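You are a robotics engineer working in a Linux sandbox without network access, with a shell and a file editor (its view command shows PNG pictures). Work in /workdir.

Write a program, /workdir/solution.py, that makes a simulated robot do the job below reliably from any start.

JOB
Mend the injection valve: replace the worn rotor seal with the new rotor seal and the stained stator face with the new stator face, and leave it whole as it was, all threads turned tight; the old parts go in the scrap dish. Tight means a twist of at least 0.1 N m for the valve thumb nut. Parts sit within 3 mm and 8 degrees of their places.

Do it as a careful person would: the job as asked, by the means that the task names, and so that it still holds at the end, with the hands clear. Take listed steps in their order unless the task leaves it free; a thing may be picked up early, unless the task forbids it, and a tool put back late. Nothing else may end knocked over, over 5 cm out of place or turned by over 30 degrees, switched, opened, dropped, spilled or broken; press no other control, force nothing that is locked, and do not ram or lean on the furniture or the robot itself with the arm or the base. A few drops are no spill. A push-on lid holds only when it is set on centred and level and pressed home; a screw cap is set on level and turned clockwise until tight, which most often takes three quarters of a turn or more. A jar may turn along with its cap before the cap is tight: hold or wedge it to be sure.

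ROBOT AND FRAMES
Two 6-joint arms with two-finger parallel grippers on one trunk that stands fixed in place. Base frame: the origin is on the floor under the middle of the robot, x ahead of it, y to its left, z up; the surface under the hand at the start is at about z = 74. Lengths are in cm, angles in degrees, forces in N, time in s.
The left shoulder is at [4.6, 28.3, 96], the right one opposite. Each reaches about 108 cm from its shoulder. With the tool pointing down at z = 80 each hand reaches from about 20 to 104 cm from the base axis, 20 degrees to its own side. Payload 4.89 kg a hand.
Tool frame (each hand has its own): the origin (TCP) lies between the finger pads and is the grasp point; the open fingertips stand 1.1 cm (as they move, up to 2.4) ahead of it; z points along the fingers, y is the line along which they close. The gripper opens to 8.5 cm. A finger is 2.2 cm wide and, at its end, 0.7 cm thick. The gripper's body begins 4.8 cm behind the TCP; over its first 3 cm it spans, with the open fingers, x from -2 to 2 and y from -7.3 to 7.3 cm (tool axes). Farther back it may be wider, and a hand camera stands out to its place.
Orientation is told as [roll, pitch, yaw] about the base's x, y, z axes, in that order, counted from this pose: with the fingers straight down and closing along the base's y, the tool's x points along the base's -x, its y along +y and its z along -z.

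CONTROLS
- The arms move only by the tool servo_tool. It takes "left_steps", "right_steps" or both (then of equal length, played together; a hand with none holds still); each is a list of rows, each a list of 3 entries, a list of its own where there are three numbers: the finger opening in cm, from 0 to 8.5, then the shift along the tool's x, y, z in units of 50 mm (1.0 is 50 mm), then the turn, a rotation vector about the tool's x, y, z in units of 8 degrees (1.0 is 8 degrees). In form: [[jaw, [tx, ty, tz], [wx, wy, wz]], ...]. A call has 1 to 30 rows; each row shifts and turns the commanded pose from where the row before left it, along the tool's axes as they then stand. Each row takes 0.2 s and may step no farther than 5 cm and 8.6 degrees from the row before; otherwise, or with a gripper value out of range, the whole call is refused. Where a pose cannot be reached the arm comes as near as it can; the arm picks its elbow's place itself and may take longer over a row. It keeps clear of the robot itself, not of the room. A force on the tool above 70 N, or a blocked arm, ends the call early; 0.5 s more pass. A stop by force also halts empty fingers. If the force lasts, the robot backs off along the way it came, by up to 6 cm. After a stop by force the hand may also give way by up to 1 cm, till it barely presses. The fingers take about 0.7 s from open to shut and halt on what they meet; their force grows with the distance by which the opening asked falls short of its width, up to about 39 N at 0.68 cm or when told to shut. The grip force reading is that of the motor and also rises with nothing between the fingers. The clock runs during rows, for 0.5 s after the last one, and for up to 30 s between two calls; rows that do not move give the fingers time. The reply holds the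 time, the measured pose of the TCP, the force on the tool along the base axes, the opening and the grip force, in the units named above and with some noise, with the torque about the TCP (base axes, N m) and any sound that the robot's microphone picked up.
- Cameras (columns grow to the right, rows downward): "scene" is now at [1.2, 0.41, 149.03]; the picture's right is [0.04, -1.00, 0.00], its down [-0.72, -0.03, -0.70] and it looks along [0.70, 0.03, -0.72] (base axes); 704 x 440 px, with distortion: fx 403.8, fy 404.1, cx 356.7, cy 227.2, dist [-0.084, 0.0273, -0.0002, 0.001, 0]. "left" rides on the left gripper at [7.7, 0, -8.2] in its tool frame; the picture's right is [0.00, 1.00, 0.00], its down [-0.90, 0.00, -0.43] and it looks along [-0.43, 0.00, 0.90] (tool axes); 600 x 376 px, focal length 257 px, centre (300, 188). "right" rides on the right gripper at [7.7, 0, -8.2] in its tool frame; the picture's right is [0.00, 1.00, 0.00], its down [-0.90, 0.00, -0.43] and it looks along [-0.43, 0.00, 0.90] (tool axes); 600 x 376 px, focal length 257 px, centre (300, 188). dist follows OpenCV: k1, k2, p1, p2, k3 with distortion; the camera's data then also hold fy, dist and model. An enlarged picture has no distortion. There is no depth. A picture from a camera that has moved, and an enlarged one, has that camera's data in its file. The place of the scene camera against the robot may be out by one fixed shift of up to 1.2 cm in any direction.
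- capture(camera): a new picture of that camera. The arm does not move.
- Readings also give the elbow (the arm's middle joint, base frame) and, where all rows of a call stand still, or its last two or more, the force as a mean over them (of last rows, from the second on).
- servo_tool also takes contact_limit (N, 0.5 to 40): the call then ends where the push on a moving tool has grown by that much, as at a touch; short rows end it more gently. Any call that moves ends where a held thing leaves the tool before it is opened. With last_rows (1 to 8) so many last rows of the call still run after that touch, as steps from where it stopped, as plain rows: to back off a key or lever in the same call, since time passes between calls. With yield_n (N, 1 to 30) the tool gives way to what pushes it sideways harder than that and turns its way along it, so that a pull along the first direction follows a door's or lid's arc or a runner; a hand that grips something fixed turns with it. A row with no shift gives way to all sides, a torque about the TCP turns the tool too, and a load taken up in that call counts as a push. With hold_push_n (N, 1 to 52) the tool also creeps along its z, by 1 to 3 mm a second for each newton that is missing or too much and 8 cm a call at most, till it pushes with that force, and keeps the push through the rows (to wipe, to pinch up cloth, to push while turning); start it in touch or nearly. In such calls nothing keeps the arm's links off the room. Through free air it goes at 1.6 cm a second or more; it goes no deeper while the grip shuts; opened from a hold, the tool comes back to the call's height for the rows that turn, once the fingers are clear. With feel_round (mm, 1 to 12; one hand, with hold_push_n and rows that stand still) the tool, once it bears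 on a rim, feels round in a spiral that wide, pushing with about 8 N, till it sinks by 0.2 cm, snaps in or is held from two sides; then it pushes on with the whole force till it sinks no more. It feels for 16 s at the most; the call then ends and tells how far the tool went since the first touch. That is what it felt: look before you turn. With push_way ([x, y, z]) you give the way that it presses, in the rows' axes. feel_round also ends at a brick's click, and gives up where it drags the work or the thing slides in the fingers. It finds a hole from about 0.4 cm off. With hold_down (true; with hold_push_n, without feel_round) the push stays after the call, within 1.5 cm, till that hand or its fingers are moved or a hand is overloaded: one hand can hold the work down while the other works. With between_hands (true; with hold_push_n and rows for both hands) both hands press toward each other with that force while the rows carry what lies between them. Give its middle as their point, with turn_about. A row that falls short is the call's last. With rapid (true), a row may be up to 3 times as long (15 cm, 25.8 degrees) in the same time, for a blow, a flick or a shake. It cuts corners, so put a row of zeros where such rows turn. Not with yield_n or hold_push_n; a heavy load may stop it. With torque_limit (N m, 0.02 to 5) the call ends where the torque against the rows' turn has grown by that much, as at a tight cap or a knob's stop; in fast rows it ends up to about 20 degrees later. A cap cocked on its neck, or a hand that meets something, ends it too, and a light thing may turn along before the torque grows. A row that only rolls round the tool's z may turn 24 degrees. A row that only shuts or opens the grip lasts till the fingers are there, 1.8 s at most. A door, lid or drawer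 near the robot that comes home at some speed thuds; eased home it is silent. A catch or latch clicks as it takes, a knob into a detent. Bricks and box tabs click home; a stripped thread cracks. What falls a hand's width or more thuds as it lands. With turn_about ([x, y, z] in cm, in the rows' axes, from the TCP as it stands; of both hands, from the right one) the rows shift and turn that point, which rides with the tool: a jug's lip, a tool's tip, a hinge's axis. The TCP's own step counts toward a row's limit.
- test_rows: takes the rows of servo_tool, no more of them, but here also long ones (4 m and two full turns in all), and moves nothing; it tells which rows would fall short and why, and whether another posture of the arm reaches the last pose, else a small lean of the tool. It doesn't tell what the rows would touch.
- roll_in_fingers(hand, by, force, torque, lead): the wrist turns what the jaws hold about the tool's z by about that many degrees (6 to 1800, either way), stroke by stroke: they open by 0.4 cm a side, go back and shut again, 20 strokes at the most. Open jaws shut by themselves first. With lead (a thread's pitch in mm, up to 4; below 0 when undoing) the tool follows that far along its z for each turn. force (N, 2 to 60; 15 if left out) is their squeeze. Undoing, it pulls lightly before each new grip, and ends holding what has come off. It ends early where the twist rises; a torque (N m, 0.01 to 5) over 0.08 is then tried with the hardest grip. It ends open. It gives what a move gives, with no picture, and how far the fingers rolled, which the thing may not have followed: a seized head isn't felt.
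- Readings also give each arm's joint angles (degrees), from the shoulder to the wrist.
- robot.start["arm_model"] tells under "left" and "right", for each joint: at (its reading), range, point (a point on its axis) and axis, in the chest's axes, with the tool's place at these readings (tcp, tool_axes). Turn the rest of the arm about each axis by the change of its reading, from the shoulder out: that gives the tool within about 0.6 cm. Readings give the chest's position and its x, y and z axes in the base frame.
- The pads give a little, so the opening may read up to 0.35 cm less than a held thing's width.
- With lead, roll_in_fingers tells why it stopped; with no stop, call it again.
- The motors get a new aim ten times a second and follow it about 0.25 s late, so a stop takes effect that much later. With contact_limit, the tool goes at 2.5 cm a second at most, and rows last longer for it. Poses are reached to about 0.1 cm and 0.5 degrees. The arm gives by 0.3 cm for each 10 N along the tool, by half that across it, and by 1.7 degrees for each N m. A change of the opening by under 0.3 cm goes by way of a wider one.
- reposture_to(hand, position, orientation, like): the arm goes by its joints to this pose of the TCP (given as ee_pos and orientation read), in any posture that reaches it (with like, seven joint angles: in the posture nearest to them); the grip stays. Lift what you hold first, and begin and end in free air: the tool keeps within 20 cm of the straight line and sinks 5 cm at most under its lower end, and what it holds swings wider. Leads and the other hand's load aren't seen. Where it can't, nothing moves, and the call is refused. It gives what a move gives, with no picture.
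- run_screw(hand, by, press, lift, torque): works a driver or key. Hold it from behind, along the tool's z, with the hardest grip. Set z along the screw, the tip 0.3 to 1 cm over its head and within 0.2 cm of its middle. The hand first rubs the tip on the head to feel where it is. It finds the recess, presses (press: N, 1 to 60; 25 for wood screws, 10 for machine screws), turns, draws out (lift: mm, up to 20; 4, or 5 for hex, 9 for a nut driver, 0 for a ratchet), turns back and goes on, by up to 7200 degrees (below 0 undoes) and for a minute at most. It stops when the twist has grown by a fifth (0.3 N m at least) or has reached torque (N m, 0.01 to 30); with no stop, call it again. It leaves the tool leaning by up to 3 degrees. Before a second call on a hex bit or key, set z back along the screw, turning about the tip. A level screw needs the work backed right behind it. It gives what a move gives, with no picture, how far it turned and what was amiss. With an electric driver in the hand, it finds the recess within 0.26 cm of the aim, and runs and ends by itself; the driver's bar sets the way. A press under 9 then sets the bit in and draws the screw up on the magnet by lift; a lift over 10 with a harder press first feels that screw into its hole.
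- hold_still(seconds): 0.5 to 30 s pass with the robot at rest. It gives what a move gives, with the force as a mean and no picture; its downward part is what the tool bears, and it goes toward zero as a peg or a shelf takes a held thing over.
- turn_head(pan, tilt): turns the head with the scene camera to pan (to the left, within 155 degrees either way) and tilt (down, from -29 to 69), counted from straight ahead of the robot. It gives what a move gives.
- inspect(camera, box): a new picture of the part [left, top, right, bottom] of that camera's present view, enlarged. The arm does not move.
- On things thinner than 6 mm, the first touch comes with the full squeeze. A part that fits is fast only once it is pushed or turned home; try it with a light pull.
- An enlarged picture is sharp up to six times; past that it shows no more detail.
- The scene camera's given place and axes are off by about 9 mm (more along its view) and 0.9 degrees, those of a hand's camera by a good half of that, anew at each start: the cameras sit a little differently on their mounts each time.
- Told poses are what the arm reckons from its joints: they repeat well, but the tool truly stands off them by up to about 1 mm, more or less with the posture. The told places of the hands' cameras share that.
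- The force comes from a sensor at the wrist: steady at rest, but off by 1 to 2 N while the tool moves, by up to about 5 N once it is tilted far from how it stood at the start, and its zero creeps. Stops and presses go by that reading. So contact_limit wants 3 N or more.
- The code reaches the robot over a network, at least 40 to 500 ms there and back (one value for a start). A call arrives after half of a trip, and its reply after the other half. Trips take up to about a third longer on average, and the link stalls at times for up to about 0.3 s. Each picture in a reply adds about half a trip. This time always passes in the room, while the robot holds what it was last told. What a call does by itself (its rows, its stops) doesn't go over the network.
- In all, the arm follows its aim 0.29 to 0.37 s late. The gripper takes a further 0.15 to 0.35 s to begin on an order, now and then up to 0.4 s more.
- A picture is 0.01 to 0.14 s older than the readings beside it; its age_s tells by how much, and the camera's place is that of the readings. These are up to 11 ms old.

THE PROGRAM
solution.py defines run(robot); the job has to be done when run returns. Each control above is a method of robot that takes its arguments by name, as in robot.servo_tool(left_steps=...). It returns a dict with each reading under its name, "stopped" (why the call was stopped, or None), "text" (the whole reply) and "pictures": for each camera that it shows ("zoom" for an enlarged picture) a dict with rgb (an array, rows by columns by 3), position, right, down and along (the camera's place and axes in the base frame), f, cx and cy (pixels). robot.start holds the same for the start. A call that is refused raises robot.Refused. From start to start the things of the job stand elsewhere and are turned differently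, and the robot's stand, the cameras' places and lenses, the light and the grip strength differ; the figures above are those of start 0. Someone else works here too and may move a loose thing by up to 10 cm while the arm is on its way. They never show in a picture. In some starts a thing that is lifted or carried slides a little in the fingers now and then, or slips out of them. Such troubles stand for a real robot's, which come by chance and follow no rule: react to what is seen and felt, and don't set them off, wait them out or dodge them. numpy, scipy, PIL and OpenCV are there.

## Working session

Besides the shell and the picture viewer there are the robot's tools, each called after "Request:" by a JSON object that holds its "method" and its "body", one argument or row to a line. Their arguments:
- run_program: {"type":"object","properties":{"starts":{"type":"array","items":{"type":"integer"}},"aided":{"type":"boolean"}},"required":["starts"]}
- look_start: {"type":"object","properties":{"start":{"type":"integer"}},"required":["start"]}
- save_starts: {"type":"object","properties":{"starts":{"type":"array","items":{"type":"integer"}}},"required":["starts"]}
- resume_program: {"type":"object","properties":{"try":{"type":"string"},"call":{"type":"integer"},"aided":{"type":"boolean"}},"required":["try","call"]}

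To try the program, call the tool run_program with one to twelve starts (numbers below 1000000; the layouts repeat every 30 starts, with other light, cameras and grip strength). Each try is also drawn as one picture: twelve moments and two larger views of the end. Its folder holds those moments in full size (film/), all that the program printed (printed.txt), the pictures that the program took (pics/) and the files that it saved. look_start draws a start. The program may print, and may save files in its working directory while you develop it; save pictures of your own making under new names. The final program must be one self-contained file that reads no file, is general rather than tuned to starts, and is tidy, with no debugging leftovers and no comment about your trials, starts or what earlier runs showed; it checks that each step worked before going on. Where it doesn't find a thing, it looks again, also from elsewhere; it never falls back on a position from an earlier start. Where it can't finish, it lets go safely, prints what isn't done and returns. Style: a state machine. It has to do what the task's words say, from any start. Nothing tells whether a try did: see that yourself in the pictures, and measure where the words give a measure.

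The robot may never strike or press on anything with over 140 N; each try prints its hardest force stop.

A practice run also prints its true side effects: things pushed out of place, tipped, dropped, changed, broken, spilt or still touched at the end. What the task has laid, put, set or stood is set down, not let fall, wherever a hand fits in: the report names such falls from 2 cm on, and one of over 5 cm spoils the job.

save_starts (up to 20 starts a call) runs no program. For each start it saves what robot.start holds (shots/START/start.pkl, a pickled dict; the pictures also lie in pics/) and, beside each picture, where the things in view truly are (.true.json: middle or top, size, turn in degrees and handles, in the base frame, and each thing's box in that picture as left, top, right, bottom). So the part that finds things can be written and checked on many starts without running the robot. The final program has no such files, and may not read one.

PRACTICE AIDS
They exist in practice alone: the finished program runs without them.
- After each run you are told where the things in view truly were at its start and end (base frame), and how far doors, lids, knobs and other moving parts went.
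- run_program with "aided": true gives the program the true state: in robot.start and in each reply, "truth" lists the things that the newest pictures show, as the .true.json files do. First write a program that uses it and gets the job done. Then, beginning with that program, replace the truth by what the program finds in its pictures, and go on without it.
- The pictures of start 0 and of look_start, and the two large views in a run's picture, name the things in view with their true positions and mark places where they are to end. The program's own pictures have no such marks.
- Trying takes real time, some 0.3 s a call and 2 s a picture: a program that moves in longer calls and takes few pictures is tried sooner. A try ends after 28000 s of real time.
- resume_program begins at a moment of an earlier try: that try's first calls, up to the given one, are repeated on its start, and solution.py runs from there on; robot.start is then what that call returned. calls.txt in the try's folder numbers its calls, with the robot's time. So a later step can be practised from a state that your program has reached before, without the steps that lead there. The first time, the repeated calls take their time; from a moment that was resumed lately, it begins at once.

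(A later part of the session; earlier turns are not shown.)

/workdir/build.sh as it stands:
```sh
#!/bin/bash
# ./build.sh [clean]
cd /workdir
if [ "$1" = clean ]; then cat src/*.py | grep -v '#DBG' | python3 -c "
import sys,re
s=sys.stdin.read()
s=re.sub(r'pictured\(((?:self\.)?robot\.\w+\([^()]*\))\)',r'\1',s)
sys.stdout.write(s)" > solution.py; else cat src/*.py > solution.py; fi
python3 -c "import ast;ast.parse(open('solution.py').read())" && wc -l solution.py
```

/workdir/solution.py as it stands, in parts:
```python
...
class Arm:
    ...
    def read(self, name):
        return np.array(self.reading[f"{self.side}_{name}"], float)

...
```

Request:
{"method": "run_program", "body": {
  "starts": [151,153,154,156,158,160,161,162,163,164],
  "aided": true
}}

```text
start 151: the program ran to its end; ended at 1138 s after 608 calls; force stops 0; side effects: none; picture: runs/032_start151/film.png
truly, at the start (base frame, cm): new rotor seal middle [73.0, 19.1, 75.2], turned -35.0 degrees; new stator face middle [64.0, 28.5, 75.6], turned -43.0 degrees; valve stator middle [71.5, 5.0, 84.5], turned -90.0 degrees; valve thumb nut middle [71.5, 7.1, 86.4], turned -90.0 degrees; valve thumb nut middle [71.5, 2.9, 86.4], turned -90.0 degrees; stained stator face middle [71.5, 5.0, 82.6], turned -90.0 degrees; scrap dish top [76.0, -14.5, 75.0], turned -90.0 degrees; scrap dish middle [76.0, -14.5, 75.8], turned -90.0 degrees; valve body middle [71.5, 5.0, 80.7], turned -90.0 degrees; valve kit tray middle [68.5, 5.0, 74.5], turned -90.0 degrees
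truly, at the end (base frame, cm): new stator face middle [71.6, 5.0, 82.6], turned 90.0 degrees; valve stator middle [71.6, 5.0, 84.5], turned -91.0 degrees; valve thumb nut middle [71.5, 7.1, 86.4], turned 118.0 degrees; valve thumb nut middle [71.5, 2.9, 86.4], turned 114.0 degrees; worn rotor seal middle [76.1, -10.5, 75.6], turned -83.0 degrees; stained stator face middle [76.0, -15.9, 76.0], turned -120.0 degrees; scrap dish top [76.0, -14.5, 75.0], turned -90.0 degrees
Setback: the stator was dropped on purpose
Setback: the stained stator face came to rest too high
Setback: the new stator face was dropped on purpose
The valve is mended.

start 153: the program ran to its end; ended at 1255 s after 843 calls; force stops 0; side effects: iv face old was dropped, not set down; iv stator was dropped, not set down; picture: runs/032_start153/film.png
truly, at the start (base frame, cm): new rotor seal middle [50.2, -2.3, 75.2], turned -66.0 degrees; new stator face middle [59.9, 15.5, 75.6], turned 151.0 degrees; valve stator middle [66.5, -10.0, 84.5], turned -90.0 degrees; valve thumb nut middle [66.5, -7.9, 86.4], turned -90.0 degrees; valve thumb nut middle [66.5, -12.1, 86.4], turned -90.0 degrees; stained stator face middle [66.5, -10.0, 82.6], turned -90.0 degrees; scrap dish top [71.0, -29.5, 75.0], turned -90.0 degrees; scrap dish middle [71.0, -29.5, 75.8], turned -90.0 degrees; valve body middle [66.5, -10.0, 80.7], turned -90.0 degrees; valve kit tray middle [63.5, -10.0, 74.5], turned -90.0 degrees
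truly, at the end (base frame, cm): new rotor seal middle [66.6, -9.9, 82.2], turned 30.0 degrees; new stator face middle [66.6, -9.9, 82.6], turned -90.0 degrees; valve stator middle [66.5, -9.9, 84.5], turned -90.0 degrees; valve thumb nut middle [66.5, -7.9, 86.4], turned -123.0 degrees; valve thumb nut middle [66.5, -12.1, 86.4], turned 90.0 degrees; worn rotor seal middle [71.0, -25.5, 75.6], turned -106.0 degrees; stained stator face middle [69.7, -29.9, 76.0], turned 153.0 degrees; scrap dish top [71.0, -29.5, 75.0], turned -90.0 degrees; scrap dish middle [71.0, -29.5, 75.8], turned -90.0 degrees
Setback: the first thumb nut was dropped on purpose
Setback: the fingers shut to 0.0 cm on the first thumb nut
Setback: the stator was dropped on purpose
Setback: the stained stator face was dropped on purpose
Setback: the worn rotor seal was dropped on purpose
Setback: the new stator face has slid in the fingers
Setback: the stator has slid in the fingers
Setback: the stator was dropped on purpose
Setback: the fingers shut to 0.0 cm on the first thumb nut
The valve is mended.

start 154: the program ran to its end; ended at 1171 s after 741 calls; force stops 0; side effects: none; picture: runs/032_start154/film.png
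truly, at the start (base frame, cm): new rotor seal middle [73.4, 26.9, 75.2], turned 45.0 degrees; new stator face middle [72.1, 34.3, 75.6], turned -163.0 degrees; valve stator middle [81.5, 5.0, 84.5], turned -90.0 degrees; valve thumb nut middle [81.5, 7.1, 86.4], turned -90.0 degrees; valve thumb nut middle [81.5, 2.9, 86.4], turned -90.0 degrees; stained stator face middle [81.5, 5.0, 82.6], turned -90.0 degrees; scrap dish top [86.0, -14.5, 75.0], turned -90.0 degrees; scrap dish middle [86.0, -14.5, 75.8], turned -90.0 degrees; valve body middle [81.5, 5.0, 80.7], turned -90.0 degrees; valve kit tray middle [78.5, 5.0, 74.5], turned -90.0 degrees
truly, at the end (base frame, cm): new rotor seal middle [81.5, 5.0, 82.2], turned 151.0 degrees; new stator face middle [81.5, 5.0, 82.6], turned 89.0 degrees; valve stator middle [81.5, 5.0, 84.5], turned -90.0 degrees; valve thumb nut middle [81.5, 7.1, 86.4], turned 171.0 degrees; valve thumb nut middle [81.5, 2.9, 86.4], turned 114.0 degrees; worn rotor seal middle [86.0, -10.6, 75.6], turned -136.0 degrees; stained stator face middle [86.1, -16.0, 76.0], turned -83.0 degrees; scrap dish top [86.0, -14.5, 75.0], turned -90.0 degrees
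Setback: the first thumb nut was dropped on purpose
Setback: the stator slipped out
Setback: the stator slipped out
Setback: the stained stator face came to rest too high
Setback: the worn rotor seal was dropped on purpose
Setback: the stator is not where it was
Setback: the fingers shut to 0.0 cm on the first thumb nut
The valve is mended.

start 156: the program ran to its end; ended at 1040 s after 695 calls; force stops 0; side effects: iv face old was dropped, not set down; iv seal old was dropped, not set down; picture: runs/032_start156/film.png
truly, at the start (base frame, cm): new rotor seal middle [70.4, 25.5, 75.2], turned 71.0 degrees; new stator face middle [63.2, 31.6, 75.6], turned -138.0 degrees; valve stator middle [71.5, 5.0, 84.5], turned -90.0 degrees; valve thumb nut middle [71.5, 7.1, 86.4], turned -90.0 degrees; valve thumb nut middle [71.5, 2.9, 86.4], turned -90.0 degrees; stained stator face middle [71.5, 5.0, 82.6], turned -90.0 degrees; scrap dish top [76.0, -14.5, 75.0], turned -90.0 degrees; scrap dish middle [76.0, -14.5, 75.8], turned -90.0 degrees; valve body middle [71.5, 5.0, 80.7], turned -90.0 degrees; valve kit tray middle [68.5, 5.0, 74.5], turned -90.0 degrees
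truly, at the end (base frame, cm): new stator face middle [71.5, 5.0, 82.6], turned 90.0 degrees; valve stator middle [71.5, 5.0, 84.5], turned -90.0 degrees; valve thumb nut middle [71.5, 7.1, 86.4], turned 115.0 degrees; valve thumb nut middle [71.5, 2.9, 86.4], turned 111.0 degrees; worn rotor seal middle [74.8, -9.5, 75.6], turned -150.0 degrees; stained stator face middle [75.4, -14.0, 76.0], turned -121.0 degrees; scrap dish top [76.0, -14.5, 75.0], turned -90.0 degrees
Setback: the second thumb nut was dropped on purpose
Setback: the stained stator face was dropped on purpose
Setback: the worn rotor seal was dropped on purpose
Setback: the new stator face has slid in the fingers
Setback: the stator was dropped on purpose
Setback: the stator is not where it was
The valve is mended.

start 158: the program ran to its end; ended at 1988 s after 1130 calls; force stops 0; side effects: none; picture: runs/032_start158/film.png
truly, at the start (base frame, cm): new rotor seal middle [75.8, -5.5, 75.2], turned 4.0 degrees; new stator face middle [57.9, 19.7, 75.6], turned 57.0 degrees; valve stator middle [66.5, -5.0, 84.5], turned -90.0 degrees; valve thumb nut middle [66.5, -2.9, 86.4], turned -90.0 degrees; valve thumb nut middle [66.5, -7.1, 86.4], turned -90.0 degrees; stained stator face middle [66.5, -5.0, 82.6], turned -90.0 degrees; scrap dish top [71.0, -24.5, 75.0], turned -90.0 degrees; scrap dish middle [71.0, -24.5, 75.8], turned -90.0 degrees; valve body middle [66.5, -5.0, 80.7], turned -90.0 degrees; valve kit tray middle [63.5, -5.0, 74.5], turned -90.0 degrees
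truly, at the end (base frame, cm): new rotor seal middle [66.5, -4.9, 82.2], turned 30.0 degrees; new stator face middle [66.5, -4.9, 82.6], turned -90.0 degrees; valve stator middle [66.5, -4.9, 84.5], turned -90.0 degrees; valve thumb nut middle [66.5, -2.9, 86.4], turned 123.0 degrees; valve thumb nut middle [66.5, -7.1, 86.4], turned 90.0 degrees; worn rotor seal middle [71.1, -20.6, 75.6], turned 21.0 degrees; stained stator face middle [71.0, -26.0, 76.0], turned -75.0 degrees; scrap dish top [71.0, -24.5, 75.0], turned -90.0 degrees
Setback: the second thumb nut was dropped on purpose
Setback: the stator slipped out
Setback: the stained stator face was dropped on purpose
Setback: the worn rotor seal was dropped on purpose
Setback: the new rotor seal is not where it was
Setback: the new rotor seal was dropped on purpose
Setback: the new stator face was dropped on purpose
Setback: the stator was dropped on purpose
Setback: the stator slipped out
Setback: the stator slipped out
The valve is mended.

start 160: the program ran to its end; ended at 1398 s after 879 calls; force stops 0; side effects: none; picture: runs/032_start160/film.png
truly, at the start (base frame, cm): new rotor seal middle [64.4, 17.4, 75.2], turned -11.0 degrees; new stator face middle [79.9, 25.5, 75.6], turned 103.0 degrees; valve stator middle [81.5, 5.0, 84.5], turned -90.0 degrees; valve thumb nut middle [81.5, 7.1, 86.4], turned -90.0 degrees; valve thumb nut middle [81.5, 2.9, 86.4], turned -90.0 degrees; stained stator face middle [81.5, 5.0, 82.6], turned -90.0 degrees; scrap dish top [86.0, -14.5, 75.0], turned -90.0 degrees; scrap dish middle [86.0, -14.5, 75.8], turned -90.0 degrees; valve kit tray middle [78.5, 5.0, 74.5], turned -90.0 degrees; valve body middle [81.5, 5.0, 80.7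], turned -90.0 degrees
truly, at the end (base frame, cm): new rotor seal middle [81.5, 5.1, 82.2], turned 149.0 degrees; new stator face middle [81.5, 5.0, 82.6], turned -90.0 degrees; valve stator middle [81.5, 5.0, 84.5], turned -90.0 degrees; valve thumb nut middle [81.5, 7.1, 86.4], turned -68.0 degrees; valve thumb nut middle [81.5, 2.9, 86.4], turned -133.0 degrees; worn rotor seal middle [85.9, -10.5, 75.6], turned -90.0 degrees; stained stator face middle [86.0, -15.8, 76.0], turned -57.0 degrees; scrap dish top [86.0, -14.5, 75.0], turned -90.0 degrees
Setback: the second thumb nut slipped out
Setback: the stator was dropped on purpose
Setback: the worn rotor seal was dropped on purpose
Setback: the new rotor seal slipped out
Setback: the new rotor seal is not seen in its place
Setback: the new stator face has slid in the fingers
Setback: the first thumb nut was dropped on purpose
Setback: the fingers shut to 0.0 cm on the second thumb nut
The valve is mended.

start 161: the program ran to its end; ended at 1155 s after 754 calls; force stops 0; side effects: none; picture: runs/032_start161/film.png
truly, at the start (base frame, cm): new rotor seal middle [66.7, 13.1, 75.2], turned 5.0 degrees; new stator face middle [53.8, -0.5, 75.6], turned 120.0 degrees; valve stator middle [66.5, 0.0, 84.5], turned -90.0 degrees; valve thumb nut middle [66.5, 2.1, 86.4], turned -90.0 degrees; valve thumb nut middle [66.5, -2.1, 86.4], turned -90.0 degrees; stained stator face middle [66.5, 0.0, 82.6], turned -90.0 degrees; scrap dish top [71.0, -19.5, 75.0], turned -90.0 degrees; scrap dish middle [71.0, -19.5, 75.8], turned -90.0 degrees; valve body middle [66.5, 0.0, 80.7], turned -90.0 degrees; valve kit tray middle [63.5, 0.0, 74.5], turned -90.0 degrees
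truly, at the end (base frame, cm): new rotor seal middle [66.4, 0.0, 82.2], turned -90.0 degrees; new stator face middle [66.5, 0.0, 82.6], turned 90.0 degrees; valve stator middle [66.4, 0.0, 84.5], turned -90.0 degrees; valve thumb nut middle [66.5, 2.1, 86.4], turned 104.0 degrees; valve thumb nut middle [66.5, -2.1, 86.4], turned 138.0 degrees; worn rotor seal middle [71.1, -15.5, 75.6], turned -98.0 degrees; stained stator face middle [71.0, -21.0, 76.0], turned -82.0 degrees; scrap dish top [71.0, -19.5, 75.0], turned -90.0 degrees
Setback: the first thumb nut was dropped on purpose
Setback: the first thumb nut is not where it was
Setback: the stator was dropped on purpose
Setback: the stained stator face came to rest too high
Setback: the first thumb nut was dropped on purpose
Setback: the second thumb nut was dropped on purpose
Setback: the fingers shut to 0.0 cm on the second thumb nut
The valve is mended.

start 162: the program ran to its end; ended at 1022 s after 644 calls; force stops 0; side effects: iv face old was dropped, not set down; picture: runs/032_start162/film.png
truly, at the start (base frame, cm): new rotor seal middle [75.3, -2.2, 75.2], turned -115.0 degrees; new stator face middle [53.2, 2.4, 75.6], turned -104.0 degrees; valve stator middle [66.5, -5.0, 84.5], turned -90.0 degrees; valve thumb nut middle [66.5, -2.9, 86.4], turned -90.0 degrees; valve thumb nut middle [66.5, -7.1, 86.4], turned -90.0 degrees; stained stator face middle [66.5, -5.0, 82.6], turned -90.0 degrees; scrap dish top [71.0, -24.5, 75.0], turned -90.0 degrees; valve body middle [66.5, -5.0, 80.7], turned -90.0 degrees; valve kit tray middle [63.5, -5.0, 74.5], turned -90.0 degrees; scrap dish middle [71.0, -24.5, 75.8], turned -90.0 degrees
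truly, at the end (base frame, cm): new rotor seal middle [66.4, -5.1, 82.2], turned 152.0 degrees; new stator face middle [66.5, -5.1, 82.6], turned -90.0 degrees; valve stator middle [66.4, -5.1, 84.5], turned -89.0 degrees; valve thumb nut middle [66.5, -3.0, 86.4], turned 114.0 degrees; valve thumb nut middle [66.5, -7.2, 86.4], turned 116.0 degrees; worn rotor seal middle [70.9, -20.6, 75.6], turned -93.0 degrees; stained stator face middle [71.1, -26.0, 76.0], turned -131.0 degrees; scrap dish top [71.0, -24.5, 75.0], turned -90.0 degrees
Setback: the stator was dropped on purpose
Setback: the stained stator face was dropped on purpose
Setback: the worn rotor seal was dropped on purpose
Setback: the stator was dropped on purpose
The valve is mended.

start 163: the program ran to its end; ended at 1371 s after 838 calls; force stops 0; side effects: none; picture: runs/032_start163/film.png
truly, at the start (base frame, cm): new rotor seal middle [66.3, 28.7, 75.2], turned 132.0 degrees; new stator face middle [63.2, 19.2, 75.6], turned -9.0 degrees; valve stator middle [71.5, 5.0, 84.5], turned -90.0 degrees; valve thumb nut middle [71.5, 7.1, 86.4], turned -90.0 degrees; valve thumb nut middle [71.5, 2.9, 86.4], turned -90.0 degrees; stained stator face middle [71.5, 5.0, 82.6], turned -90.0 degrees; scrap dish top [76.0, -14.5, 75.0], turned -90.0 degrees; scrap dish middle [76.0, -14.5, 75.8], turned -90.0 degrees
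truly, at the end (base frame, cm): new stator face middle [71.5, 5.1, 82.6], turned -90.0 degrees; valve stator middle [71.5, 5.1, 84.5], turned -90.0 degrees; valve thumb nut middle [71.5, 7.1, 86.4], turned 165.0 degrees; valve thumb nut middle [71.5, 2.9, 86.4], turned 117.0 degrees; worn rotor seal middle [76.0, -10.6, 75.6], turned 82.0 degrees; stained stator face middle [76.0, -16.0, 76.0], turned -120.0 degrees; scrap dish top [76.0, -14.5, 75.0], turned -90.0 degrees
Setback: the first thumb nut was dropped on purpose
Setback: the first thumb nut came to rest too high
Setback: the first thumb nut slipped out
Setback: the stained stator face came to rest too high
Setback: the worn rotor seal was dropped on purpose
Setback: the second thumb nut has slid in the fingers
Setback: the second thumb nut was dropped on purpose
The valve is mended.

start 164: the program ran to its end; ended at 1926 s after 1142 calls; force stops 0; side effects: iv seal old was dropped, not set down; picture: runs/032_start164/film.png
truly, at the start (base frame, cm): new rotor seal middle [75.2, 13.5, 75.2], turned 123.0 degrees; new stator face middle [64.5, 15.1, 75.6], turned 62.0 degrees; valve stator middle [76.5, -10.0, 84.5], turned -90.0 degrees; valve thumb nut middle [76.5, -7.9, 86.4], turned -90.0 degrees; valve thumb nut middle [76.5, -12.1, 86.4], turned -90.0 degrees; stained stator face middle [76.5, -10.0, 82.6], turned -90.0 degrees; scrap dish top [81.0, -29.5, 75.0], turned -90.0 degrees; scrap dish middle [81.0, -29.5, 75.8], turned -90.0 degrees; valve body middle [76.5, -10.0, 80.7], turned -90.0 degrees; valve kit tray middle [73.5, -10.0, 74.5], turned -90.0 degrees
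truly, at the end (base frame, cm): new stator face middle [76.6, -9.9, 82.6], turned 90.0 degrees; valve stator middle [76.5, -9.9, 84.5], turned 90.0 degrees; valve thumb nut middle [76.5, -7.9, 86.4], turned -177.0 degrees; valve thumb nut middle [76.5, -12.1, 86.4], turned 121.0 degrees; worn rotor seal middle [81.0, -25.5, 75.6], turned 96.0 degrees; stained stator face middle [81.1, -31.0, 76.0], turned -90.0 degrees; scrap dish top [81.0, -29.5, 75.0], turned -90.0 degrees
Setback: the first thumb nut was dropped on purpose
Setback: the stator was dropped on purpose
Setback: the stator came to rest too high
Setback: the stained stator face came to rest too high
Setback: the worn rotor seal was dropped on purpose
Setback: the stator slipped out
Setback: the stator was dropped on purpose
Setback: the first thumb nut is not where it was
Setback: the fingers shut to 0.0 cm on the first thumb nut
Setback: the first thumb nut has slid in the fingers
Setback: the first thumb nut was dropped on purpose
The valve is mended.
```

```bash
cd /workdir; grep -l UNEXPECTED runs/032_*/log.txt; for f in runs/*/log.txt; do awk -v f=$f '/^STATE/{st=$2} /^SETBACK.*slipped out/{print st, $0}' $f; done | sort | uniq -c | sort -rn
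```

```text
     11 stand_up SETBACK the stator slipped out
      8 pick_up SETBACK the stator slipped out
      5 lay_aside SETBACK the stator slipped out
      5 lay_aside SETBACK the first thumb nut slipped out
      4 pick_up SETBACK the second thumb nut slipped out
      3 pick_up SETBACK the first thumb nut slipped out
      2 stand_up SETBACK the second thumb nut slipped out
      2 pick_up SETBACK the new rotor seal slipped out
      2 lift_off SETBACK the stator slipped out
      2 fit SETBACK the new stator face slipped out
      2 fit SETBACK the first thumb nut slipped out
      1 pick_up SETBACK the new stator face slipped out
      1 lay_aside SETBACK the second thumb nut slipped out
      1 lay_aside SETBACK the new rotor seal slipped out
      1 fit SETBACK the stator slipped out
      1 deliver SETBACK the stator slipped out
```

```bash
cd /workdir; for f in runs/*/log.txt; do awk -v f=$f '/^STATE/{st=$2} /^SETBACK.*slipped out/{if (st=="stand_up") print f, NR, $0}' $f; done; for s in 158 164; do f=runs/032_start$s/log.txt; for n in $(awk '/^STATE/{st=$2} /^SETBACK.*slipped out/{if (st=="stand_up") print NR}' $f); do echo "=== $s $n"; sed -n $((n-14)),$((n))p $f | cut -c1-220; done; done
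```

```text
runs/022_start34/log.txt 637 SETBACK the stator slipped out
runs/022_start34/log.txt 822 SETBACK the stator slipped out
runs/022_start34/log.txt 1142 SETBACK the stator slipped out
runs/022_start34/log.txt 1189 SETBACK the stator slipped out
runs/022_start34/log.txt 1346 SETBACK the stator slipped out
runs/022_start34/log.txt 1875 SETBACK the stator slipped out
runs/022_start34/log.txt 2213 SETBACK the stator slipped out
runs/022_start34/log.txt 2928 SETBACK the stator slipped out
runs/022_start34/log.txt 3318 SETBACK the stator slipped out
runs/026_start120/log.txt 815 SETBACK the second thumb nut slipped out
runs/026_start120/log.txt 843 SETBACK the second thumb nut slipped out
runs/026_start128/log.txt 531 SETBACK the stator slipped out
runs/032_start158/log.txt 963 SETBACK the stator slipped out
=== 158 963
  awkward 1.2 -105 0 [7.2 5.8]
    .r t1421 n11  [68.76, 6.73, 90.88] [0.0, -0.2, -105.1] e [ 0.02 -0.02 -0.03] F [1.0, -0.1, -0.4] Mz 0.0 w 7.25
    .r t1422 n1  [68.73, 6.74, 90.88] [0.0, -0.2, -104.8] e [ 0.01  0.04 -0.06] F [1.0, 0.1, -0.4] Mz 0.02 w 7.25
    .r t1424 n4  [68.74, 6.68, 80.15] [0.0, -0.2, -104.8] e [ 0.02 -0.02 -0.05] F [0.9, 0.0, -0.1] Mz 0.02 w 7.25
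    .r t1425 n1  [68.73, 6.68, 78.98] [0.0, -0.2, -104.8] e [ 0.01 -0.02 -0.02] F [0.6, -0.1, 0.3] Mz 0.02 w 7.25
    .r t1427 n8 c5 [68.73, 6.68, 76.83] [-0.1, 0.3, -105.3] e [ 0.01 -0.02  0.03] F [1.0, -0.3, 0.1] Mz 0.02 w 7.25
    .r t1430 n1  [68.71, 6.68, 76.84] [0.0, 0.3, -105.3] e [-0.01 -0.02  0.04] F [0.2, -0.1, 0.4] Mz 0.02 w 5.81
    .r t1432 n5 c8 [68.7, 6.67, 78.02] [0.0, 0.3, -105.3] e [-0.02 -0.03  0.02] F [0.7, 0.1, -4.1] Mz 0.0 w 5.81
    .r t1434 n9  [68.72, 6.67, 91.01] [0.0, 0.3, -105.3] e [ 0.   -0.03  0.07] F [0.7, 0.1, -4.2] Mz 0.01 w 5.81
STATE deliver stator right
STATE stand_up stator right
      TRUE valve stator [68.7, 6.6, 89.7] 33.0 180
  test_rows 15 every row is in reach
    .r t1440 n28  [66.84, 10.77, 91.05] [0.0, 0.0, 53.3] e [ 0.8  -1.85  0.11] F [0.5, 0.5, -0.2] Mz 0.01 w 0.0 heard: thud stopped in row 22 (right hand): the held thing left the tool; the commanded pose is now the meas
SETBACK the stator slipped out
```

```bash
cd /workdir; grep -h "INJECT shallow\|shut to" runs/032_*/log.txt | uniq | head -40; grep -B8 "came to rest too high" runs/032_start163/log.txt | cut -c1-200 | head -24
```

```text
INJECT shallow stained stator face
INJECT shallow first thumb nut
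SETBACK the fingers shut to 0.0 cm on the first thumb nut
INJECT shallow new stator face
INJECT shallow stator
INJECT shallow first thumb nut
SETBACK the fingers shut to 0.0 cm on the first thumb nut
INJECT shallow stained stator face
INJECT shallow first thumb nut
SETBACK the fingers shut to 0.0 cm on the first thumb nut
INJECT shallow stained stator face
INJECT shallow new stator face
INJECT shallow stained stator face
INJECT shallow stator
INJECT shallow new stator face
INJECT shallow second thumb nut
SETBACK the fingers shut to 0.0 cm on the second thumb nut
INJECT shallow stator
INJECT shallow stained stator face
INJECT shallow second thumb nut
SETBACK the fingers shut to 0.0 cm on the second thumb nut
INJECT shallow first thumb nut
INJECT shallow stained stator face
INJECT shallow second thumb nut
INJECT shallow stator
INJECT shallow stained stator face
INJECT shallow first thumb nut
SETBACK the fingers shut to 0.0 cm on the first thumb nut
STATE deliver first thumb nut left
STATE lay_aside first thumb nut left
      TRUE valve thumb nut [61.4, 5.0, 87.8] 148.0 0
    .l t253 n1  [61.52, 4.84, 90.94] [-0.2, -0.1, 135.2] e [ 0.07 -0.03  0.01] F [0.3, 0.6, -1.0] Mz 0.02 w 2.01
    .l t255 n4  [61.48, 4.86, 80.43] [-0.3, 0.0, 135.1] e [ 0.03 -0.01  0.03] F [0.9, 0.1, -1.0] Mz 0.02 w 2.01
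      TRUE valve thumb nut [61.5, 4.9, 77.4] 155.0 0
  ingrip first thumb nut [ 0.48 -0.01  0.69] spin -4.6 tilt 0.1 share 0.84 marks 0.00
    .l t258 n6 c5 [61.51, 4.85, 78.6] [-0.3, -0.1, 135.2] e [ 0.06 -0.02  0.7 ] F [0.6, 0.3, -0.1] Mz 0.03 w 2.01 stopped in row 6 (left hand): the force on the tool changed by as much as was asked; t
SETBACK the first thumb nut came to rest too high
--
  dish [(array([ 76. , -14.5,  76.6]), 89.9)] was [ 75.5 -14.7  76.6]
  space 0.891548970072572
    .l t558 n1  [75.22, -15.27, 90.94] [0.0, 0.1, -37.5] e [-0.01  0.04  0.01] F [0.4, 0.2, -1.1] Mz 0.04 w 5.8
    .l t559 n2  [76.0, -15.93, 86.94] [0.0, 0.1, -37.5] e [0.   0.02 0.01] F [0.4, 0.1, -1.0] Mz 0.05 w 5.8
    .l t561 n3  [76.02, -15.85, 80.24] [0.0, 0.0, -37.5] e [ 0.02  0.1  -0.01] F [0.7, 0.2, -0.2] Mz 0.05 w 5.8
      TRUE stained stator face [76.0, -15.9, 77.8] -127.0 0
  ingrip stained stator face [-0.05  0.02  1.23] spin -0.0 tilt 0.4 share 0.94 marks 0.46
    .l t564 n5 c5 [76.06, -15.97, 78.46] [0.0, 0.0, -37.5] e [ 0.06 -0.02  0.71] F [0.5, 0.0, 0.1] Mz 0.06 w 5.8 stopped in row 5 (left hand): the force on the tool changed by as much as was asked; th
SETBACK the stained stator face came to rest too high
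```

```bash
cd /workdir; cp -r src src_032; ./build.sh clean; awk 'length>120{print FILENAME": "FNR": "length}' solution.py; grep -n "log(\|pictured\|trace(\|DBG\|open(" solution.py; python3 -m pyflakes solution.py 2>&1 | head; python3 - <<'EOF'
import re,ast
s=open('/workdir/solution.py').read()
t=ast.parse(s)
names=[n.name for n in ast.walk(t) if isinstance(n,(ast.FunctionDef,ast.ClassDef))]+[x.id for n in t.body if isinstance(n,ast.Assign) for tt in n.targets for x in ast.walk(tt) if isinstance(x,ast.Name)]
print([n for n in names if len(re.findall(r'\b'+n+r'\b',s))<2])
print(re.findall(r'\n\n\n\n+',s).__len__(), re.findall(r' +\n',s).__len__())
EOF
grep -n "#" solution.py | grep -v "^[0-9]*:# ---\|# ----" | cut -c1-170
```

```text
1997 solution.py
263:    logs = np.log(image + 2)
291:    tone = tones(image) - [0, 0, np.log(np.median(blue[:, 1]) if len(blue) > 200 else 90.0)]
357:    light = shape.mark_shade * np.log(view.colours(points).mean(2) + 5)
479:    light = np.log(view.colours(pose.place(radii[:, None, None] * heading(np.arange(0, 360, 15.0)))).mean(2) + 5)
python3.13: No module named pyflakes
['__matmul__']
0 0
82:    finger_gap: float      # from its foot up to the fingertips that hold it
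83:    colour: tuple          # of its top: log R/G, log B/G, log brightness over the tray's
84:    spread: tuple          # how far each of these may be out
85:    circles: list          # x, y, z, radius, kind of edge, weight; the top's rim comes first
86:    marks: tuple = ()      # angles of the marks that tell how it is turned
90:    mark_shade: float = 1.0    # 1 for dark marks, -1 for light ones
93:    bore: float = 0.0              # radius of the hollow in its underside
94:    collar_radius: float = 0.0     # of a narrower foot
97:    least: tuple = (0.5, -1.0, 0.3)    # to count as seen: share of circles, darkness of marks, likeness of colour
161:NUT_THREAD = 0.6       # how far over its seat a nut rests before it is turned
163:# Heights over the stator's top in the assembled valve.
174:LEAFLET_GAP = 1.9      # from the back of the tray to the foot of the leaflet
185:    seat: Pose             # its place in the valve's frame
186:    where: str             # "valve", "hand", "loose", "lost" or "dish"
187:    pose: Pose = None      # where it was last known to be
188:    spin: float = 0.0      # how it was turned when it was last let go
189:    grip: Pose = None      # its pose in the tool's frame while it is held
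190:    bad_yaws: list = field(default_factory=list)    # at which a try to take it came to nothing
522:    RADIUS = 20         # of the part, in pixels of the picture as it is resized
564:        skyward = np.maximum(ring[:, 1:, 2] - 0.4, 0) * front     # an upright shiny face mirrors the tray instead
590:        slants = np.digitize(np.abs(axes[unlike, 2]), (0.3, 0.9))       # on its side, leaning or flat
606:    if abs(axis[2]) < np.cos(np.radians(12)):       # which side of a leaning disc is up shows once it is laid flat
706:        self.aim = self.tool            # the commanded pose, from which rows count
708:        self.load = None                # the part in the fingers
710:        self.fix = np.zeros(6)          # correction of the camera's mount
711:        self.valve = None               # the valve's pose as this arm reckons it
762:    # readings
780:    # moving
908:    # looking
983:    boxes = [(-1.1, 1.1, inner, inner + 0.75, tip),                 # pads
984:             (-1.1, 1.1, inner, inner + 1.3, tip - 0.5),            # fingers
985:             (-1.9, 1.9, inner, inner + 3.1, tip - 3.4),            # links
988:             (-2.0, 2.0, 0.0, 4.2, -4.6),                           # palm
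989:             (-3.8, 3.8, 0.0, 3.8, -8.2),                           # body
990:             (-5.6, -3.5, 0.0, 1.8, -7.5),                          # plug
991:             (3.8, 9.6, 0.0, 1.5, -6.6)]                            # camera
1011:GRASP_SLACK = 1.6       # how much wider than a part the fingers come down over it
1013:LEANS = (-35.0, 55.0)   # how far the hand can lean either way with its fingertips at the bench
1057:    lean, waist = leans[quarters % 2], waists[quarters % 2]        # where it stands on an end
1082:TORQUES = (0.25, 0.2, 0.16, 0.13)       # N m to which a nut is turned; the lower ones if the fingers slip
1087:LOOKOUTS = ((12, -4), (-12, -4), (25, 8), (-25, 8), (0, 14))     # places over the tray to search from
1088:TRIES = 12              # setbacks allowed on one step
1089:REPEATS = 4             # of which so many may be alike
1103:        self.troubles = []      # met on the present step
1104:        self.rounds = 0         # how often it has been begun
1128:            except Exception as trouble:        # a setback, a refused call or a picture that makes no sense
1197:            twin = abs(block.rounding - shape.radius) < 0.2     # its rim could be taken for the part's foot
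1308:        least = 2 * shape.radius if held_round(part) else min(shape.height, 2 * shape.radius)   # it may turn
1378:            for yaw in (valve.spin - 90, valve.spin + 90):      # as close as a held part is seen
1558:        wanted = 3.5 if held_plainly(part) else 7.0     # a part that lies awry may be taken from one side only
1574:        if early > 1.1:     # it hangs lower in the fingers than was thought, or something lies under it
1593:        if tool is None:        # the arm may be hiding the tray from the scene camera
1689:        studded = on_valve and shape.on_studs       # it may hang at any height on the studs
1690:        doubted = part.where == "lost" or (shape is NUT and self.troubles)      # to be standing upright
1728:        if pose.tilt < 1:       # of its like turns, take the one nearest to how it was let go
1744:        leads = [(1.1, part.pose.p)] if part.pose else []       # where it left the fingers
1788:        if not part.shape.on_studs:     # the fingers have to pass between the studs
1833:        part.bad_yaws.append(yaw_of(tool))      # until it has come up
1860:        if not shape.on_studs:      # the depth of a small part is known better from the grasp
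1941:            if stroke or abs(nut.grip.p[0]) > 0.12:     # held off its axis, it would drag the valve along
```

```bash
cd /workdir; cp solution.py final_033.py; md5sum solution.py
```

```text
8962e5df3734b93e9a7f1fc1788b551e  solution.py
```

Request:
{"method": "run_program", "body": {
  "starts": [15,16,17,18,19,20,21,22,23,24,25,26]
}}

```text
start 15: the program ran to its end; ended at 872 s after 522 calls; force stops 0; side effects: none; picture: runs/033_start15/film.png
truly, at the start (base frame, cm): new rotor seal middle [64.7, 3.6, 75.2], turned -32.0 degrees; new stator face middle [69.1, 13.7, 75.6], turned -101.0 degrees; valve stator middle [81.5, -10.0, 84.5], turned -90.0 degrees; valve thumb nut middle [81.5, -7.9, 86.4], turned -90.0 degrees; valve thumb nut middle [81.5, -12.1, 86.4], turned -90.0 degrees; stained stator face middle [81.5, -10.0, 82.6], turned -90.0 degrees; scrap dish top [86.0, -29.5, 75.0], turned -90.0 degrees; scrap dish middle [86.0, -29.5, 75.8], turned -90.0 degrees
truly, at the end (base frame, cm): new rotor seal middle [81.4, -10.0, 82.2], turned 30.0 degrees; new stator face middle [81.4, -10.0, 82.6], turned -90.0 degrees; valve stator middle [81.4, -10.0, 84.5], turned -90.0 degrees; valve thumb nut middle [81.5, -7.9, 86.4], turned 95.0 degrees; valve thumb nut middle [81.5, -12.1, 86.4], turned 100.0 degrees; worn rotor seal middle [86.1, -25.6, 75.6], turned 97.0 degrees; stained stator face middle [86.1, -31.0, 76.0], turned -52.0 degrees; scrap dish top [86.0, -29.5, 75.0], turned -90.0 degrees
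Setback: the first thumb nut is not where it was
The valve is mended.

start 16: the program ran to its end; ended at 810 s after 504 calls; force stops 0; side effects: none; picture: runs/033_start16/film.png
truly, at the start (base frame, cm): new rotor seal middle [76.0, -14.0, 75.2], turned -53.0 degrees; new stator face middle [51.5, 3.6, 75.6], turned 177.0 degrees; valve stator middle [66.5, -10.0, 84.5], turned -90.0 degrees; valve thumb nut middle [66.5, -7.9, 86.4], turned -90.0 degrees; valve thumb nut middle [66.5, -12.1, 86.4], turned -90.0 degrees; stained stator face middle [66.5, -10.0, 82.6], turned -90.0 degrees; scrap dish top [71.0, -29.5, 75.0], turned -90.0 degrees; scrap dish middle [71.0, -29.5, 75.8], turned -90.0 degrees; valve body middle [66.5, -10.0, 80.7], turned -90.0 degrees; valve kit tray middle [63.5, -10.0, 74.5], turned -90.0 degrees
truly, at the end (base frame, cm): new rotor seal middle [66.6, -9.9, 82.2], turned 31.0 degrees; new stator face middle [66.6, -9.9, 82.6], turned 90.0 degrees; valve stator middle [66.5, -9.9, 84.5], turned -90.0 degrees; valve thumb nut middle [66.5, -7.9, 86.4], turned 113.0 degrees; valve thumb nut middle [66.5, -12.1, 86.4], turned 117.0 degrees; worn rotor seal middle [71.0, -25.5, 75.6], turned 97.0 degrees; stained stator face middle [71.1, -30.9, 76.0], turned -52.0 degrees; scrap dish top [71.0, -29.5, 75.0], turned -90.0 degrees; scrap dish middle [71.0, -29.5, 75.8], turned -90.0 degrees
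The valve is mended.

start 17: the program ran to its end; ended at 964 s after 512 calls; force stops 0; side effects: none; picture: runs/033_start17/film.png
truly, at the start (base frame, cm): new rotor seal middle [75.2, 28.0, 75.2], turned 135.0 degrees; new stator face middle [64.1, 11.6, 75.6], turned -38.0 degrees; valve stator middle [76.5, 10.0, 84.5], turned -90.0 degrees; valve thumb nut middle [76.5, 12.1, 86.4], turned -90.0 degrees; valve thumb nut middle [76.5, 7.9, 86.4], turned -90.0 degrees; stained stator face middle [76.5, 10.0, 82.6], turned -90.0 degrees; scrap dish top [81.0, -9.5, 75.0], turned -90.0 degrees; valve body middle [76.5, 10.0, 80.7], turned -90.0 degrees; valve kit tray middle [73.5, 10.0, 74.5], turned -90.0 degrees; scrap dish middle [81.0, -9.5, 75.8], turned -90.0 degrees
truly, at the end (base frame, cm): new stator face middle [76.4, 10.1, 82.6], turned -90.0 degrees; valve stator middle [76.5, 10.1, 84.5], turned -90.0 degrees; valve thumb nut middle [76.5, 12.2, 86.4], turned 118.0 degrees; valve thumb nut middle [76.5, 8.0, 86.4], turned 121.0 degrees; worn rotor seal middle [81.1, -5.5, 75.6], turned -82.0 degrees; stained stator face middle [81.0, -10.9, 76.0], turned -128.0 degrees; scrap dish top [81.0, -9.4, 75.0], turned -90.0 degrees
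The valve is mended.

start 18: the program ran to its end; ended at 816 s after 496 calls; force stops 0; side effects: none; picture: runs/033_start18/film.png
truly, at the start (base frame, cm): new rotor seal middle [57.2, 8.8, 75.2], turned -65.0 degrees; new stator face middle [52.7, 18.2, 75.6], turned 111.0 degrees; valve stator middle [66.5, 5.0, 84.5], turned -90.0 degrees; valve thumb nut middle [66.5, 7.1, 86.4], turned -90.0 degrees; valve thumb nut middle [66.5, 2.9, 86.4], turned -90.0 degrees; stained stator face middle [66.5, 5.0, 82.6], turned -90.0 degrees; scrap dish top [71.0, -14.5, 75.0], turned -90.0 degrees; valve body middle [66.5, 5.0, 80.7], turned -90.0 degrees; valve kit tray middle [63.5, 5.0, 74.5], turned -90.0 degrees; scrap dish middle [71.0, -14.5, 75.8], turned -90.0 degrees; injection valve leaflet middle [91.0, 5.0, 87.3], turned -90.0 degrees
truly, at the end (base frame, cm): new stator face middle [66.4, 5.0, 82.6], turned 90.0 degrees; valve stator middle [66.4, 5.0, 84.5], turned -90.0 degrees; valve thumb nut middle [66.5, 7.1, 86.4], turned 114.0 degrees; valve thumb nut middle [66.5, 2.9, 86.4], turned 117.0 degrees; worn rotor seal middle [71.1, -10.6, 75.6], turned -67.0 degrees; stained stator face middle [71.0, -16.0, 76.0], turned -127.0 degrees; scrap dish top [71.0, -14.5, 75.0], turned -90.0 degrees
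The valve is mended.

start 19: the program ran to its end; ended at 961 s after 539 calls; force stops 0; side effects: none; picture: runs/033_start19/film.png
truly, at the start (base frame, cm): new rotor seal middle [76.1, 22.2, 75.2], turned -22.0 degrees; new stator face middle [64.6, 14.9, 75.6], turned -42.0 degrees; valve stator middle [76.5, 10.0, 84.5], turned -90.0 degrees; valve thumb nut middle [76.5, 12.1, 86.4], turned -90.0 degrees; valve thumb nut middle [76.5, 7.9, 86.4], turned -90.0 degrees; stained stator face middle [76.5, 10.0, 82.6], turned -90.0 degrees; scrap dish top [81.0, -9.5, 75.0], turned -90.0 degrees; scrap dish middle [81.0, -9.5, 75.8], turned -90.0 degrees; valve body middle [76.5, 10.0, 80.7], turned -90.0 degrees; valve kit tray middle [73.5, 10.0, 74.5], turned -90.0 degrees
truly, at the end (base frame, cm): new stator face middle [76.5, 10.0, 82.6], turned -90.0 degrees; valve stator middle [76.5, 10.0, 84.5], turned -90.0 degrees; valve thumb nut middle [76.5, 12.1, 86.4], turned 118.0 degrees; valve thumb nut middle [76.5, 7.9, 86.4], turned 137.0 degrees; worn rotor seal middle [81.1, -5.6, 75.6], turned -82.0 degrees; stained stator face middle [81.1, -10.9, 76.0], turned -52.0 degrees; scrap dish top [81.0, -9.5, 75.0], turned -90.0 degrees
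Setback: the new stator face is not where it was
Setback: the second thumb nut is not where it was
The valve is mended.

start 20: the program ran to its end; ended at 920 s after 511 calls; force stops 0; side effects: none; picture: runs/033_start20/film.png
truly, at the start (base frame, cm): new rotor seal middle [57.9, 7.6, 75.2], turned -22.0 degrees; new stator face middle [56.1, 19.7, 75.6], turned -170.0 degrees; valve stator middle [66.5, 5.0, 84.5], turned -90.0 degrees; valve thumb nut middle [66.5, 7.1, 86.4], turned -90.0 degrees; valve thumb nut middle [66.5, 2.9, 86.4], turned -90.0 degrees; stained stator face middle [66.5, 5.0, 82.6], turned -90.0 degrees; scrap dish top [71.0, -14.5, 75.0], turned -90.0 degrees; scrap dish middle [71.0, -14.5, 75.8], turned -90.0 degrees; valve body middle [66.5, 5.0, 80.7], turned -90.0 degrees; valve kit tray middle [63.5, 5.0, 74.5], turned -90.0 degrees
truly, at the end (base frame, cm): new stator face middle [66.5, 5.0, 82.6], turned 90.0 degrees; valve stator middle [66.5, 5.1, 84.5], turned -90.0 degrees; valve thumb nut middle [66.5, 7.1, 86.4], turned 112.0 degrees; valve thumb nut middle [66.5, 2.9, 86.4], turned 115.0 degrees; worn rotor seal middle [71.1, -10.6, 75.6], turned -83.0 degrees; stained stator face middle [71.1, -16.0, 76.0], turned -128.0 degrees; scrap dish top [71.0, -14.5, 75.0], turned -90.0 degrees
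The valve is mended.

start 21: the program ran to its end; ended at 791 s after 488 calls; force stops 0; side effects: none; picture: runs/033_start21/film.png
truly, at the start (base frame, cm): new rotor seal middle [85.2, 6.1, 75.2], turned 113.0 degrees; new stator face middle [69.1, 1.5, 75.6], turned -115.0 degrees; valve stator middle [81.5, -5.0, 84.5], turned -90.0 degrees; valve thumb nut middle [81.5, -2.9, 86.4], turned -90.0 degrees; valve thumb nut middle [81.5, -7.1, 86.4], turned -90.0 degrees; stained stator face middle [81.5, -5.0, 82.6], turned -90.0 degrees; scrap dish top [86.0, -24.5, 75.0], turned -90.0 degrees; scrap dish middle [86.0, -24.5, 75.8], turned -90.0 degrees; valve body middle [81.5, -5.0, 80.7], turned -90.0 degrees; valve kit tray middle [78.5, -5.0, 74.5], turned -90.0 degrees
truly, at the end (base frame, cm): new rotor seal middle [81.5, -5.0, 82.2], turned -90.0 degrees; new stator face middle [81.5, -5.0, 82.6], turned -90.0 degrees; valve stator middle [81.5, -4.9, 84.5], turned -89.0 degrees; valve thumb nut middle [81.5, -2.8, 86.4], turned 115.0 degrees; valve thumb nut middle [81.5, -7.0, 86.4], turned 113.0 degrees; worn rotor seal middle [86.1, -20.4, 75.6], turned -90.0 degrees; stained stator face middle [86.1, -25.9, 76.0], turned -128.0 degrees; scrap dish top [86.0, -24.4, 75.0], turned -90.0 degrees
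The valve is mended.

start 22: the program ran to its end; ended at 861 s after 545 calls; force stops 0; side effects: none; picture: runs/033_start22/film.png
truly, at the start (base frame, cm): new rotor seal middle [58.0, 34.8, 75.2], turned 142.0 degrees; new stator face middle [56.6, 21.9, 75.6], turned 162.0 degrees; valve stator middle [71.5, 10.0, 84.5], turned -90.0 degrees; valve thumb nut middle [71.5, 12.1, 86.4], turned -90.0 degrees; valve thumb nut middle [71.5, 7.9, 86.4], turned -90.0 degrees; stained stator face middle [71.5, 10.0, 82.6], turned -90.0 degrees; scrap dish top [76.0, -9.5, 75.0], turned -90.0 degrees; valve body middle [71.5, 10.0, 80.7], turned -90.0 degrees; valve kit tray middle [68.5, 10.0, 74.5], turned -90.0 degrees; scrap dish middle [76.0, -9.5, 75.8], turned -90.0 degrees
truly, at the end (base frame, cm): new stator face middle [71.5, 10.0, 82.6], turned 90.0 degrees; valve stator middle [71.5, 10.1, 84.5], turned -90.0 degrees; valve thumb nut middle [71.5, 12.1, 86.4], turned 117.0 degrees; valve thumb nut middle [71.5, 7.9, 86.4], turned 84.0 degrees; worn rotor seal middle [76.1, -5.6, 75.6], turned -83.0 degrees; stained stator face middle [76.0, -10.9, 76.0], turned -128.0 degrees; scrap dish top [76.0, -9.5, 75.0], turned -90.0 degrees
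Setback: the second thumb nut is not where it was
Setback: the second thumb nut slipped out
The valve is mended.

start 23: the program ran to its end; ended at 931 s after 573 calls; force stops 0; side effects: none; picture: runs/033_start23/film.png
truly, at the start (base frame, cm): new rotor seal middle [75.7, 15.6, 75.2], turned -75.0 degrees; new stator face middle [58.1, 8.1, 75.6], turned -51.0 degrees; valve stator middle [71.5, 0.0, 84.5], turned -90.0 degrees; valve thumb nut middle [71.5, 2.1, 86.4], turned -90.0 degrees; valve thumb nut middle [71.5, -2.1, 86.4], turned -90.0 degrees; stained stator face middle [71.5, 0.0, 82.6], turned -90.0 degrees; scrap dish top [76.0, -19.5, 75.0], turned -90.0 degrees; valve body middle [71.5, 0.0, 80.7], turned -90.0 degrees; valve kit tray middle [68.5, 0.0, 74.5], turned -90.0 degrees
truly, at the end (base frame, cm): new rotor seal middle [71.5, 0.0, 82.2], turned 30.0 degrees; new stator face middle [71.5, 0.0, 82.6], turned 89.0 degrees; valve stator middle [71.5, 0.0, 84.5], turned -91.0 degrees; valve thumb nut middle [71.5, 2.1, 86.4], turned 115.0 degrees; valve thumb nut middle [71.5, -2.1, 86.4], turned 105.0 degrees; worn rotor seal middle [76.0, -15.6, 75.6], turned -98.0 degrees; stained stator face middle [76.1, -20.9, 76.0], turned -57.0 degrees; scrap dish top [76.0, -19.5, 75.0], turned -90.0 degrees
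Setback: the new stator face has slid in the fingers
Setback: the stator slipped out
The valve is mended.

start 24: the program ran to its end; ended at 864 s after 505 calls; force stops 0; side effects: none; picture: runs/033_start24/film.png
truly, at the start (base frame, cm): new rotor seal middle [75.4, 16.3, 75.2], turned -102.0 degrees; new stator face middle [61.0, 29.4, 75.6], turned -69.0 degrees; valve stator middle [71.5, 5.0, 84.5], turned -90.0 degrees; valve thumb nut middle [71.5, 7.1, 86.4], turned -90.0 degrees; valve thumb nut middle [71.5, 2.9, 86.4], turned -90.0 degrees; stained stator face middle [71.5, 5.0, 82.6], turned -90.0 degrees; scrap dish top [76.0, -14.5, 75.0], turned -90.0 degrees; scrap dish middle [76.0, -14.5, 75.8], turned -90.0 degrees; valve body middle [71.5, 5.0, 80.7], turned -90.0 degrees; valve kit tray middle [68.5, 5.0, 74.5], turned -90.0 degrees; injection valve leaflet middle [96.5, 1.0, 87.3], turned -89.0 degrees
truly, at the end (base frame, cm): new stator face middle [71.5, 5.0, 82.6], turned -90.0 degrees; valve stator middle [71.4, 5.0, 84.5], turned -90.0 degrees; valve thumb nut middle [71.5, 7.1, 86.4], turned 21.0 degrees; valve thumb nut middle [71.5, 2.9, 86.4], turned 116.0 degrees; worn rotor seal middle [76.0, -10.6, 75.6], turned -82.0 degrees; stained stator face middle [76.0, -16.0, 76.0], turned -127.0 degrees; scrap dish top [76.0, -14.5, 75.0], turned -90.0 degrees
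The valve is mended.

start 25: the program ran to its end; ended at 853 s after 523 calls; force stops 0; side effects: none; picture: runs/033_start25/film.png
truly, at the start (base frame, cm): new rotor seal middle [76.9, 12.9, 75.2], turned -130.0 degrees; new stator face middle [64.0, 24.0, 75.6], turned -132.0 degrees; valve stator middle [71.5, 0.0, 84.5], turned -90.0 degrees; valve thumb nut middle [71.5, 2.1, 86.4], turned -90.0 degrees; valve thumb nut middle [71.5, -2.1, 86.4], turned -90.0 degrees; stained stator face middle [71.5, 0.0, 82.6], turned -90.0 degrees; scrap dish top [76.0, -19.5, 75.0], turned -90.0 degrees; scrap dish middle [76.0, -19.5, 75.8], turned -90.0 degrees; valve body middle [71.5, 0.0, 80.7], turned -90.0 degrees; valve kit tray middle [68.5, 0.0, 74.5], turned -90.0 degrees
truly, at the end (base frame, cm): new rotor seal middle [71.5, 0.0, 82.2], turned 150.0 degrees; new stator face middle [71.5, 0.0, 82.6], turned -90.0 degrees; valve stator middle [71.5, 0.0, 84.5], turned -90.0 degrees; valve thumb nut middle [71.5, 2.1, 86.4], turned 114.0 degrees; valve thumb nut middle [71.5, -2.1, 86.4], turned 111.0 degrees; worn rotor seal middle [76.0, -15.6, 75.6], turned -97.0 degrees; stained stator face middle [75.9, -21.0, 76.0], turned -128.0 degrees; scrap dish top [76.0, -19.5, 75.0], turned -90.0 degrees
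The valve is mended.

start 26: the program ran to its end; ended at 931 s after 516 calls; force stops 0; side effects: none; picture: runs/033_start26/film.png
truly, at the start (base frame, cm): new rotor seal middle [68.7, 11.3, 75.2], turned 113.0 degrees; new stator face middle [54.1, 28.8, 75.6], turned -117.0 degrees; valve stator middle [66.5, 0.0, 84.5], turned -90.0 degrees; valve thumb nut middle [66.5, 2.1, 86.4], turned -90.0 degrees; valve thumb nut middle [66.5, -2.1, 86.4], turned -90.0 degrees; stained stator face middle [66.5, 0.0, 82.6], turned -90.0 degrees; scrap dish top [71.0, -19.5, 75.0], turned -90.0 degrees; scrap dish middle [71.0, -19.5, 75.8], turned -90.0 degrees; valve body middle [66.5, 0.0, 80.7], turned -90.0 degrees; valve kit tray middle [63.5, 0.0, 74.5], turned -90.0 degrees
truly, at the end (base frame, cm): new stator face middle [66.5, -0.1, 82.6], turned -89.0 degrees; valve stator middle [66.4, -0.1, 84.5], turned -90.0 degrees; valve thumb nut middle [66.5, 2.1, 86.4], turned 123.0 degrees; valve thumb nut middle [66.5, -2.1, 86.4], turned 116.0 degrees; worn rotor seal middle [71.0, -15.6, 75.6], turned -84.0 degrees; stained stator face middle [71.1, -21.0, 76.0], turned -128.0 degrees; scrap dish top [71.0, -19.5, 75.0], turned -90.0 degrees
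The valve is mended.
```

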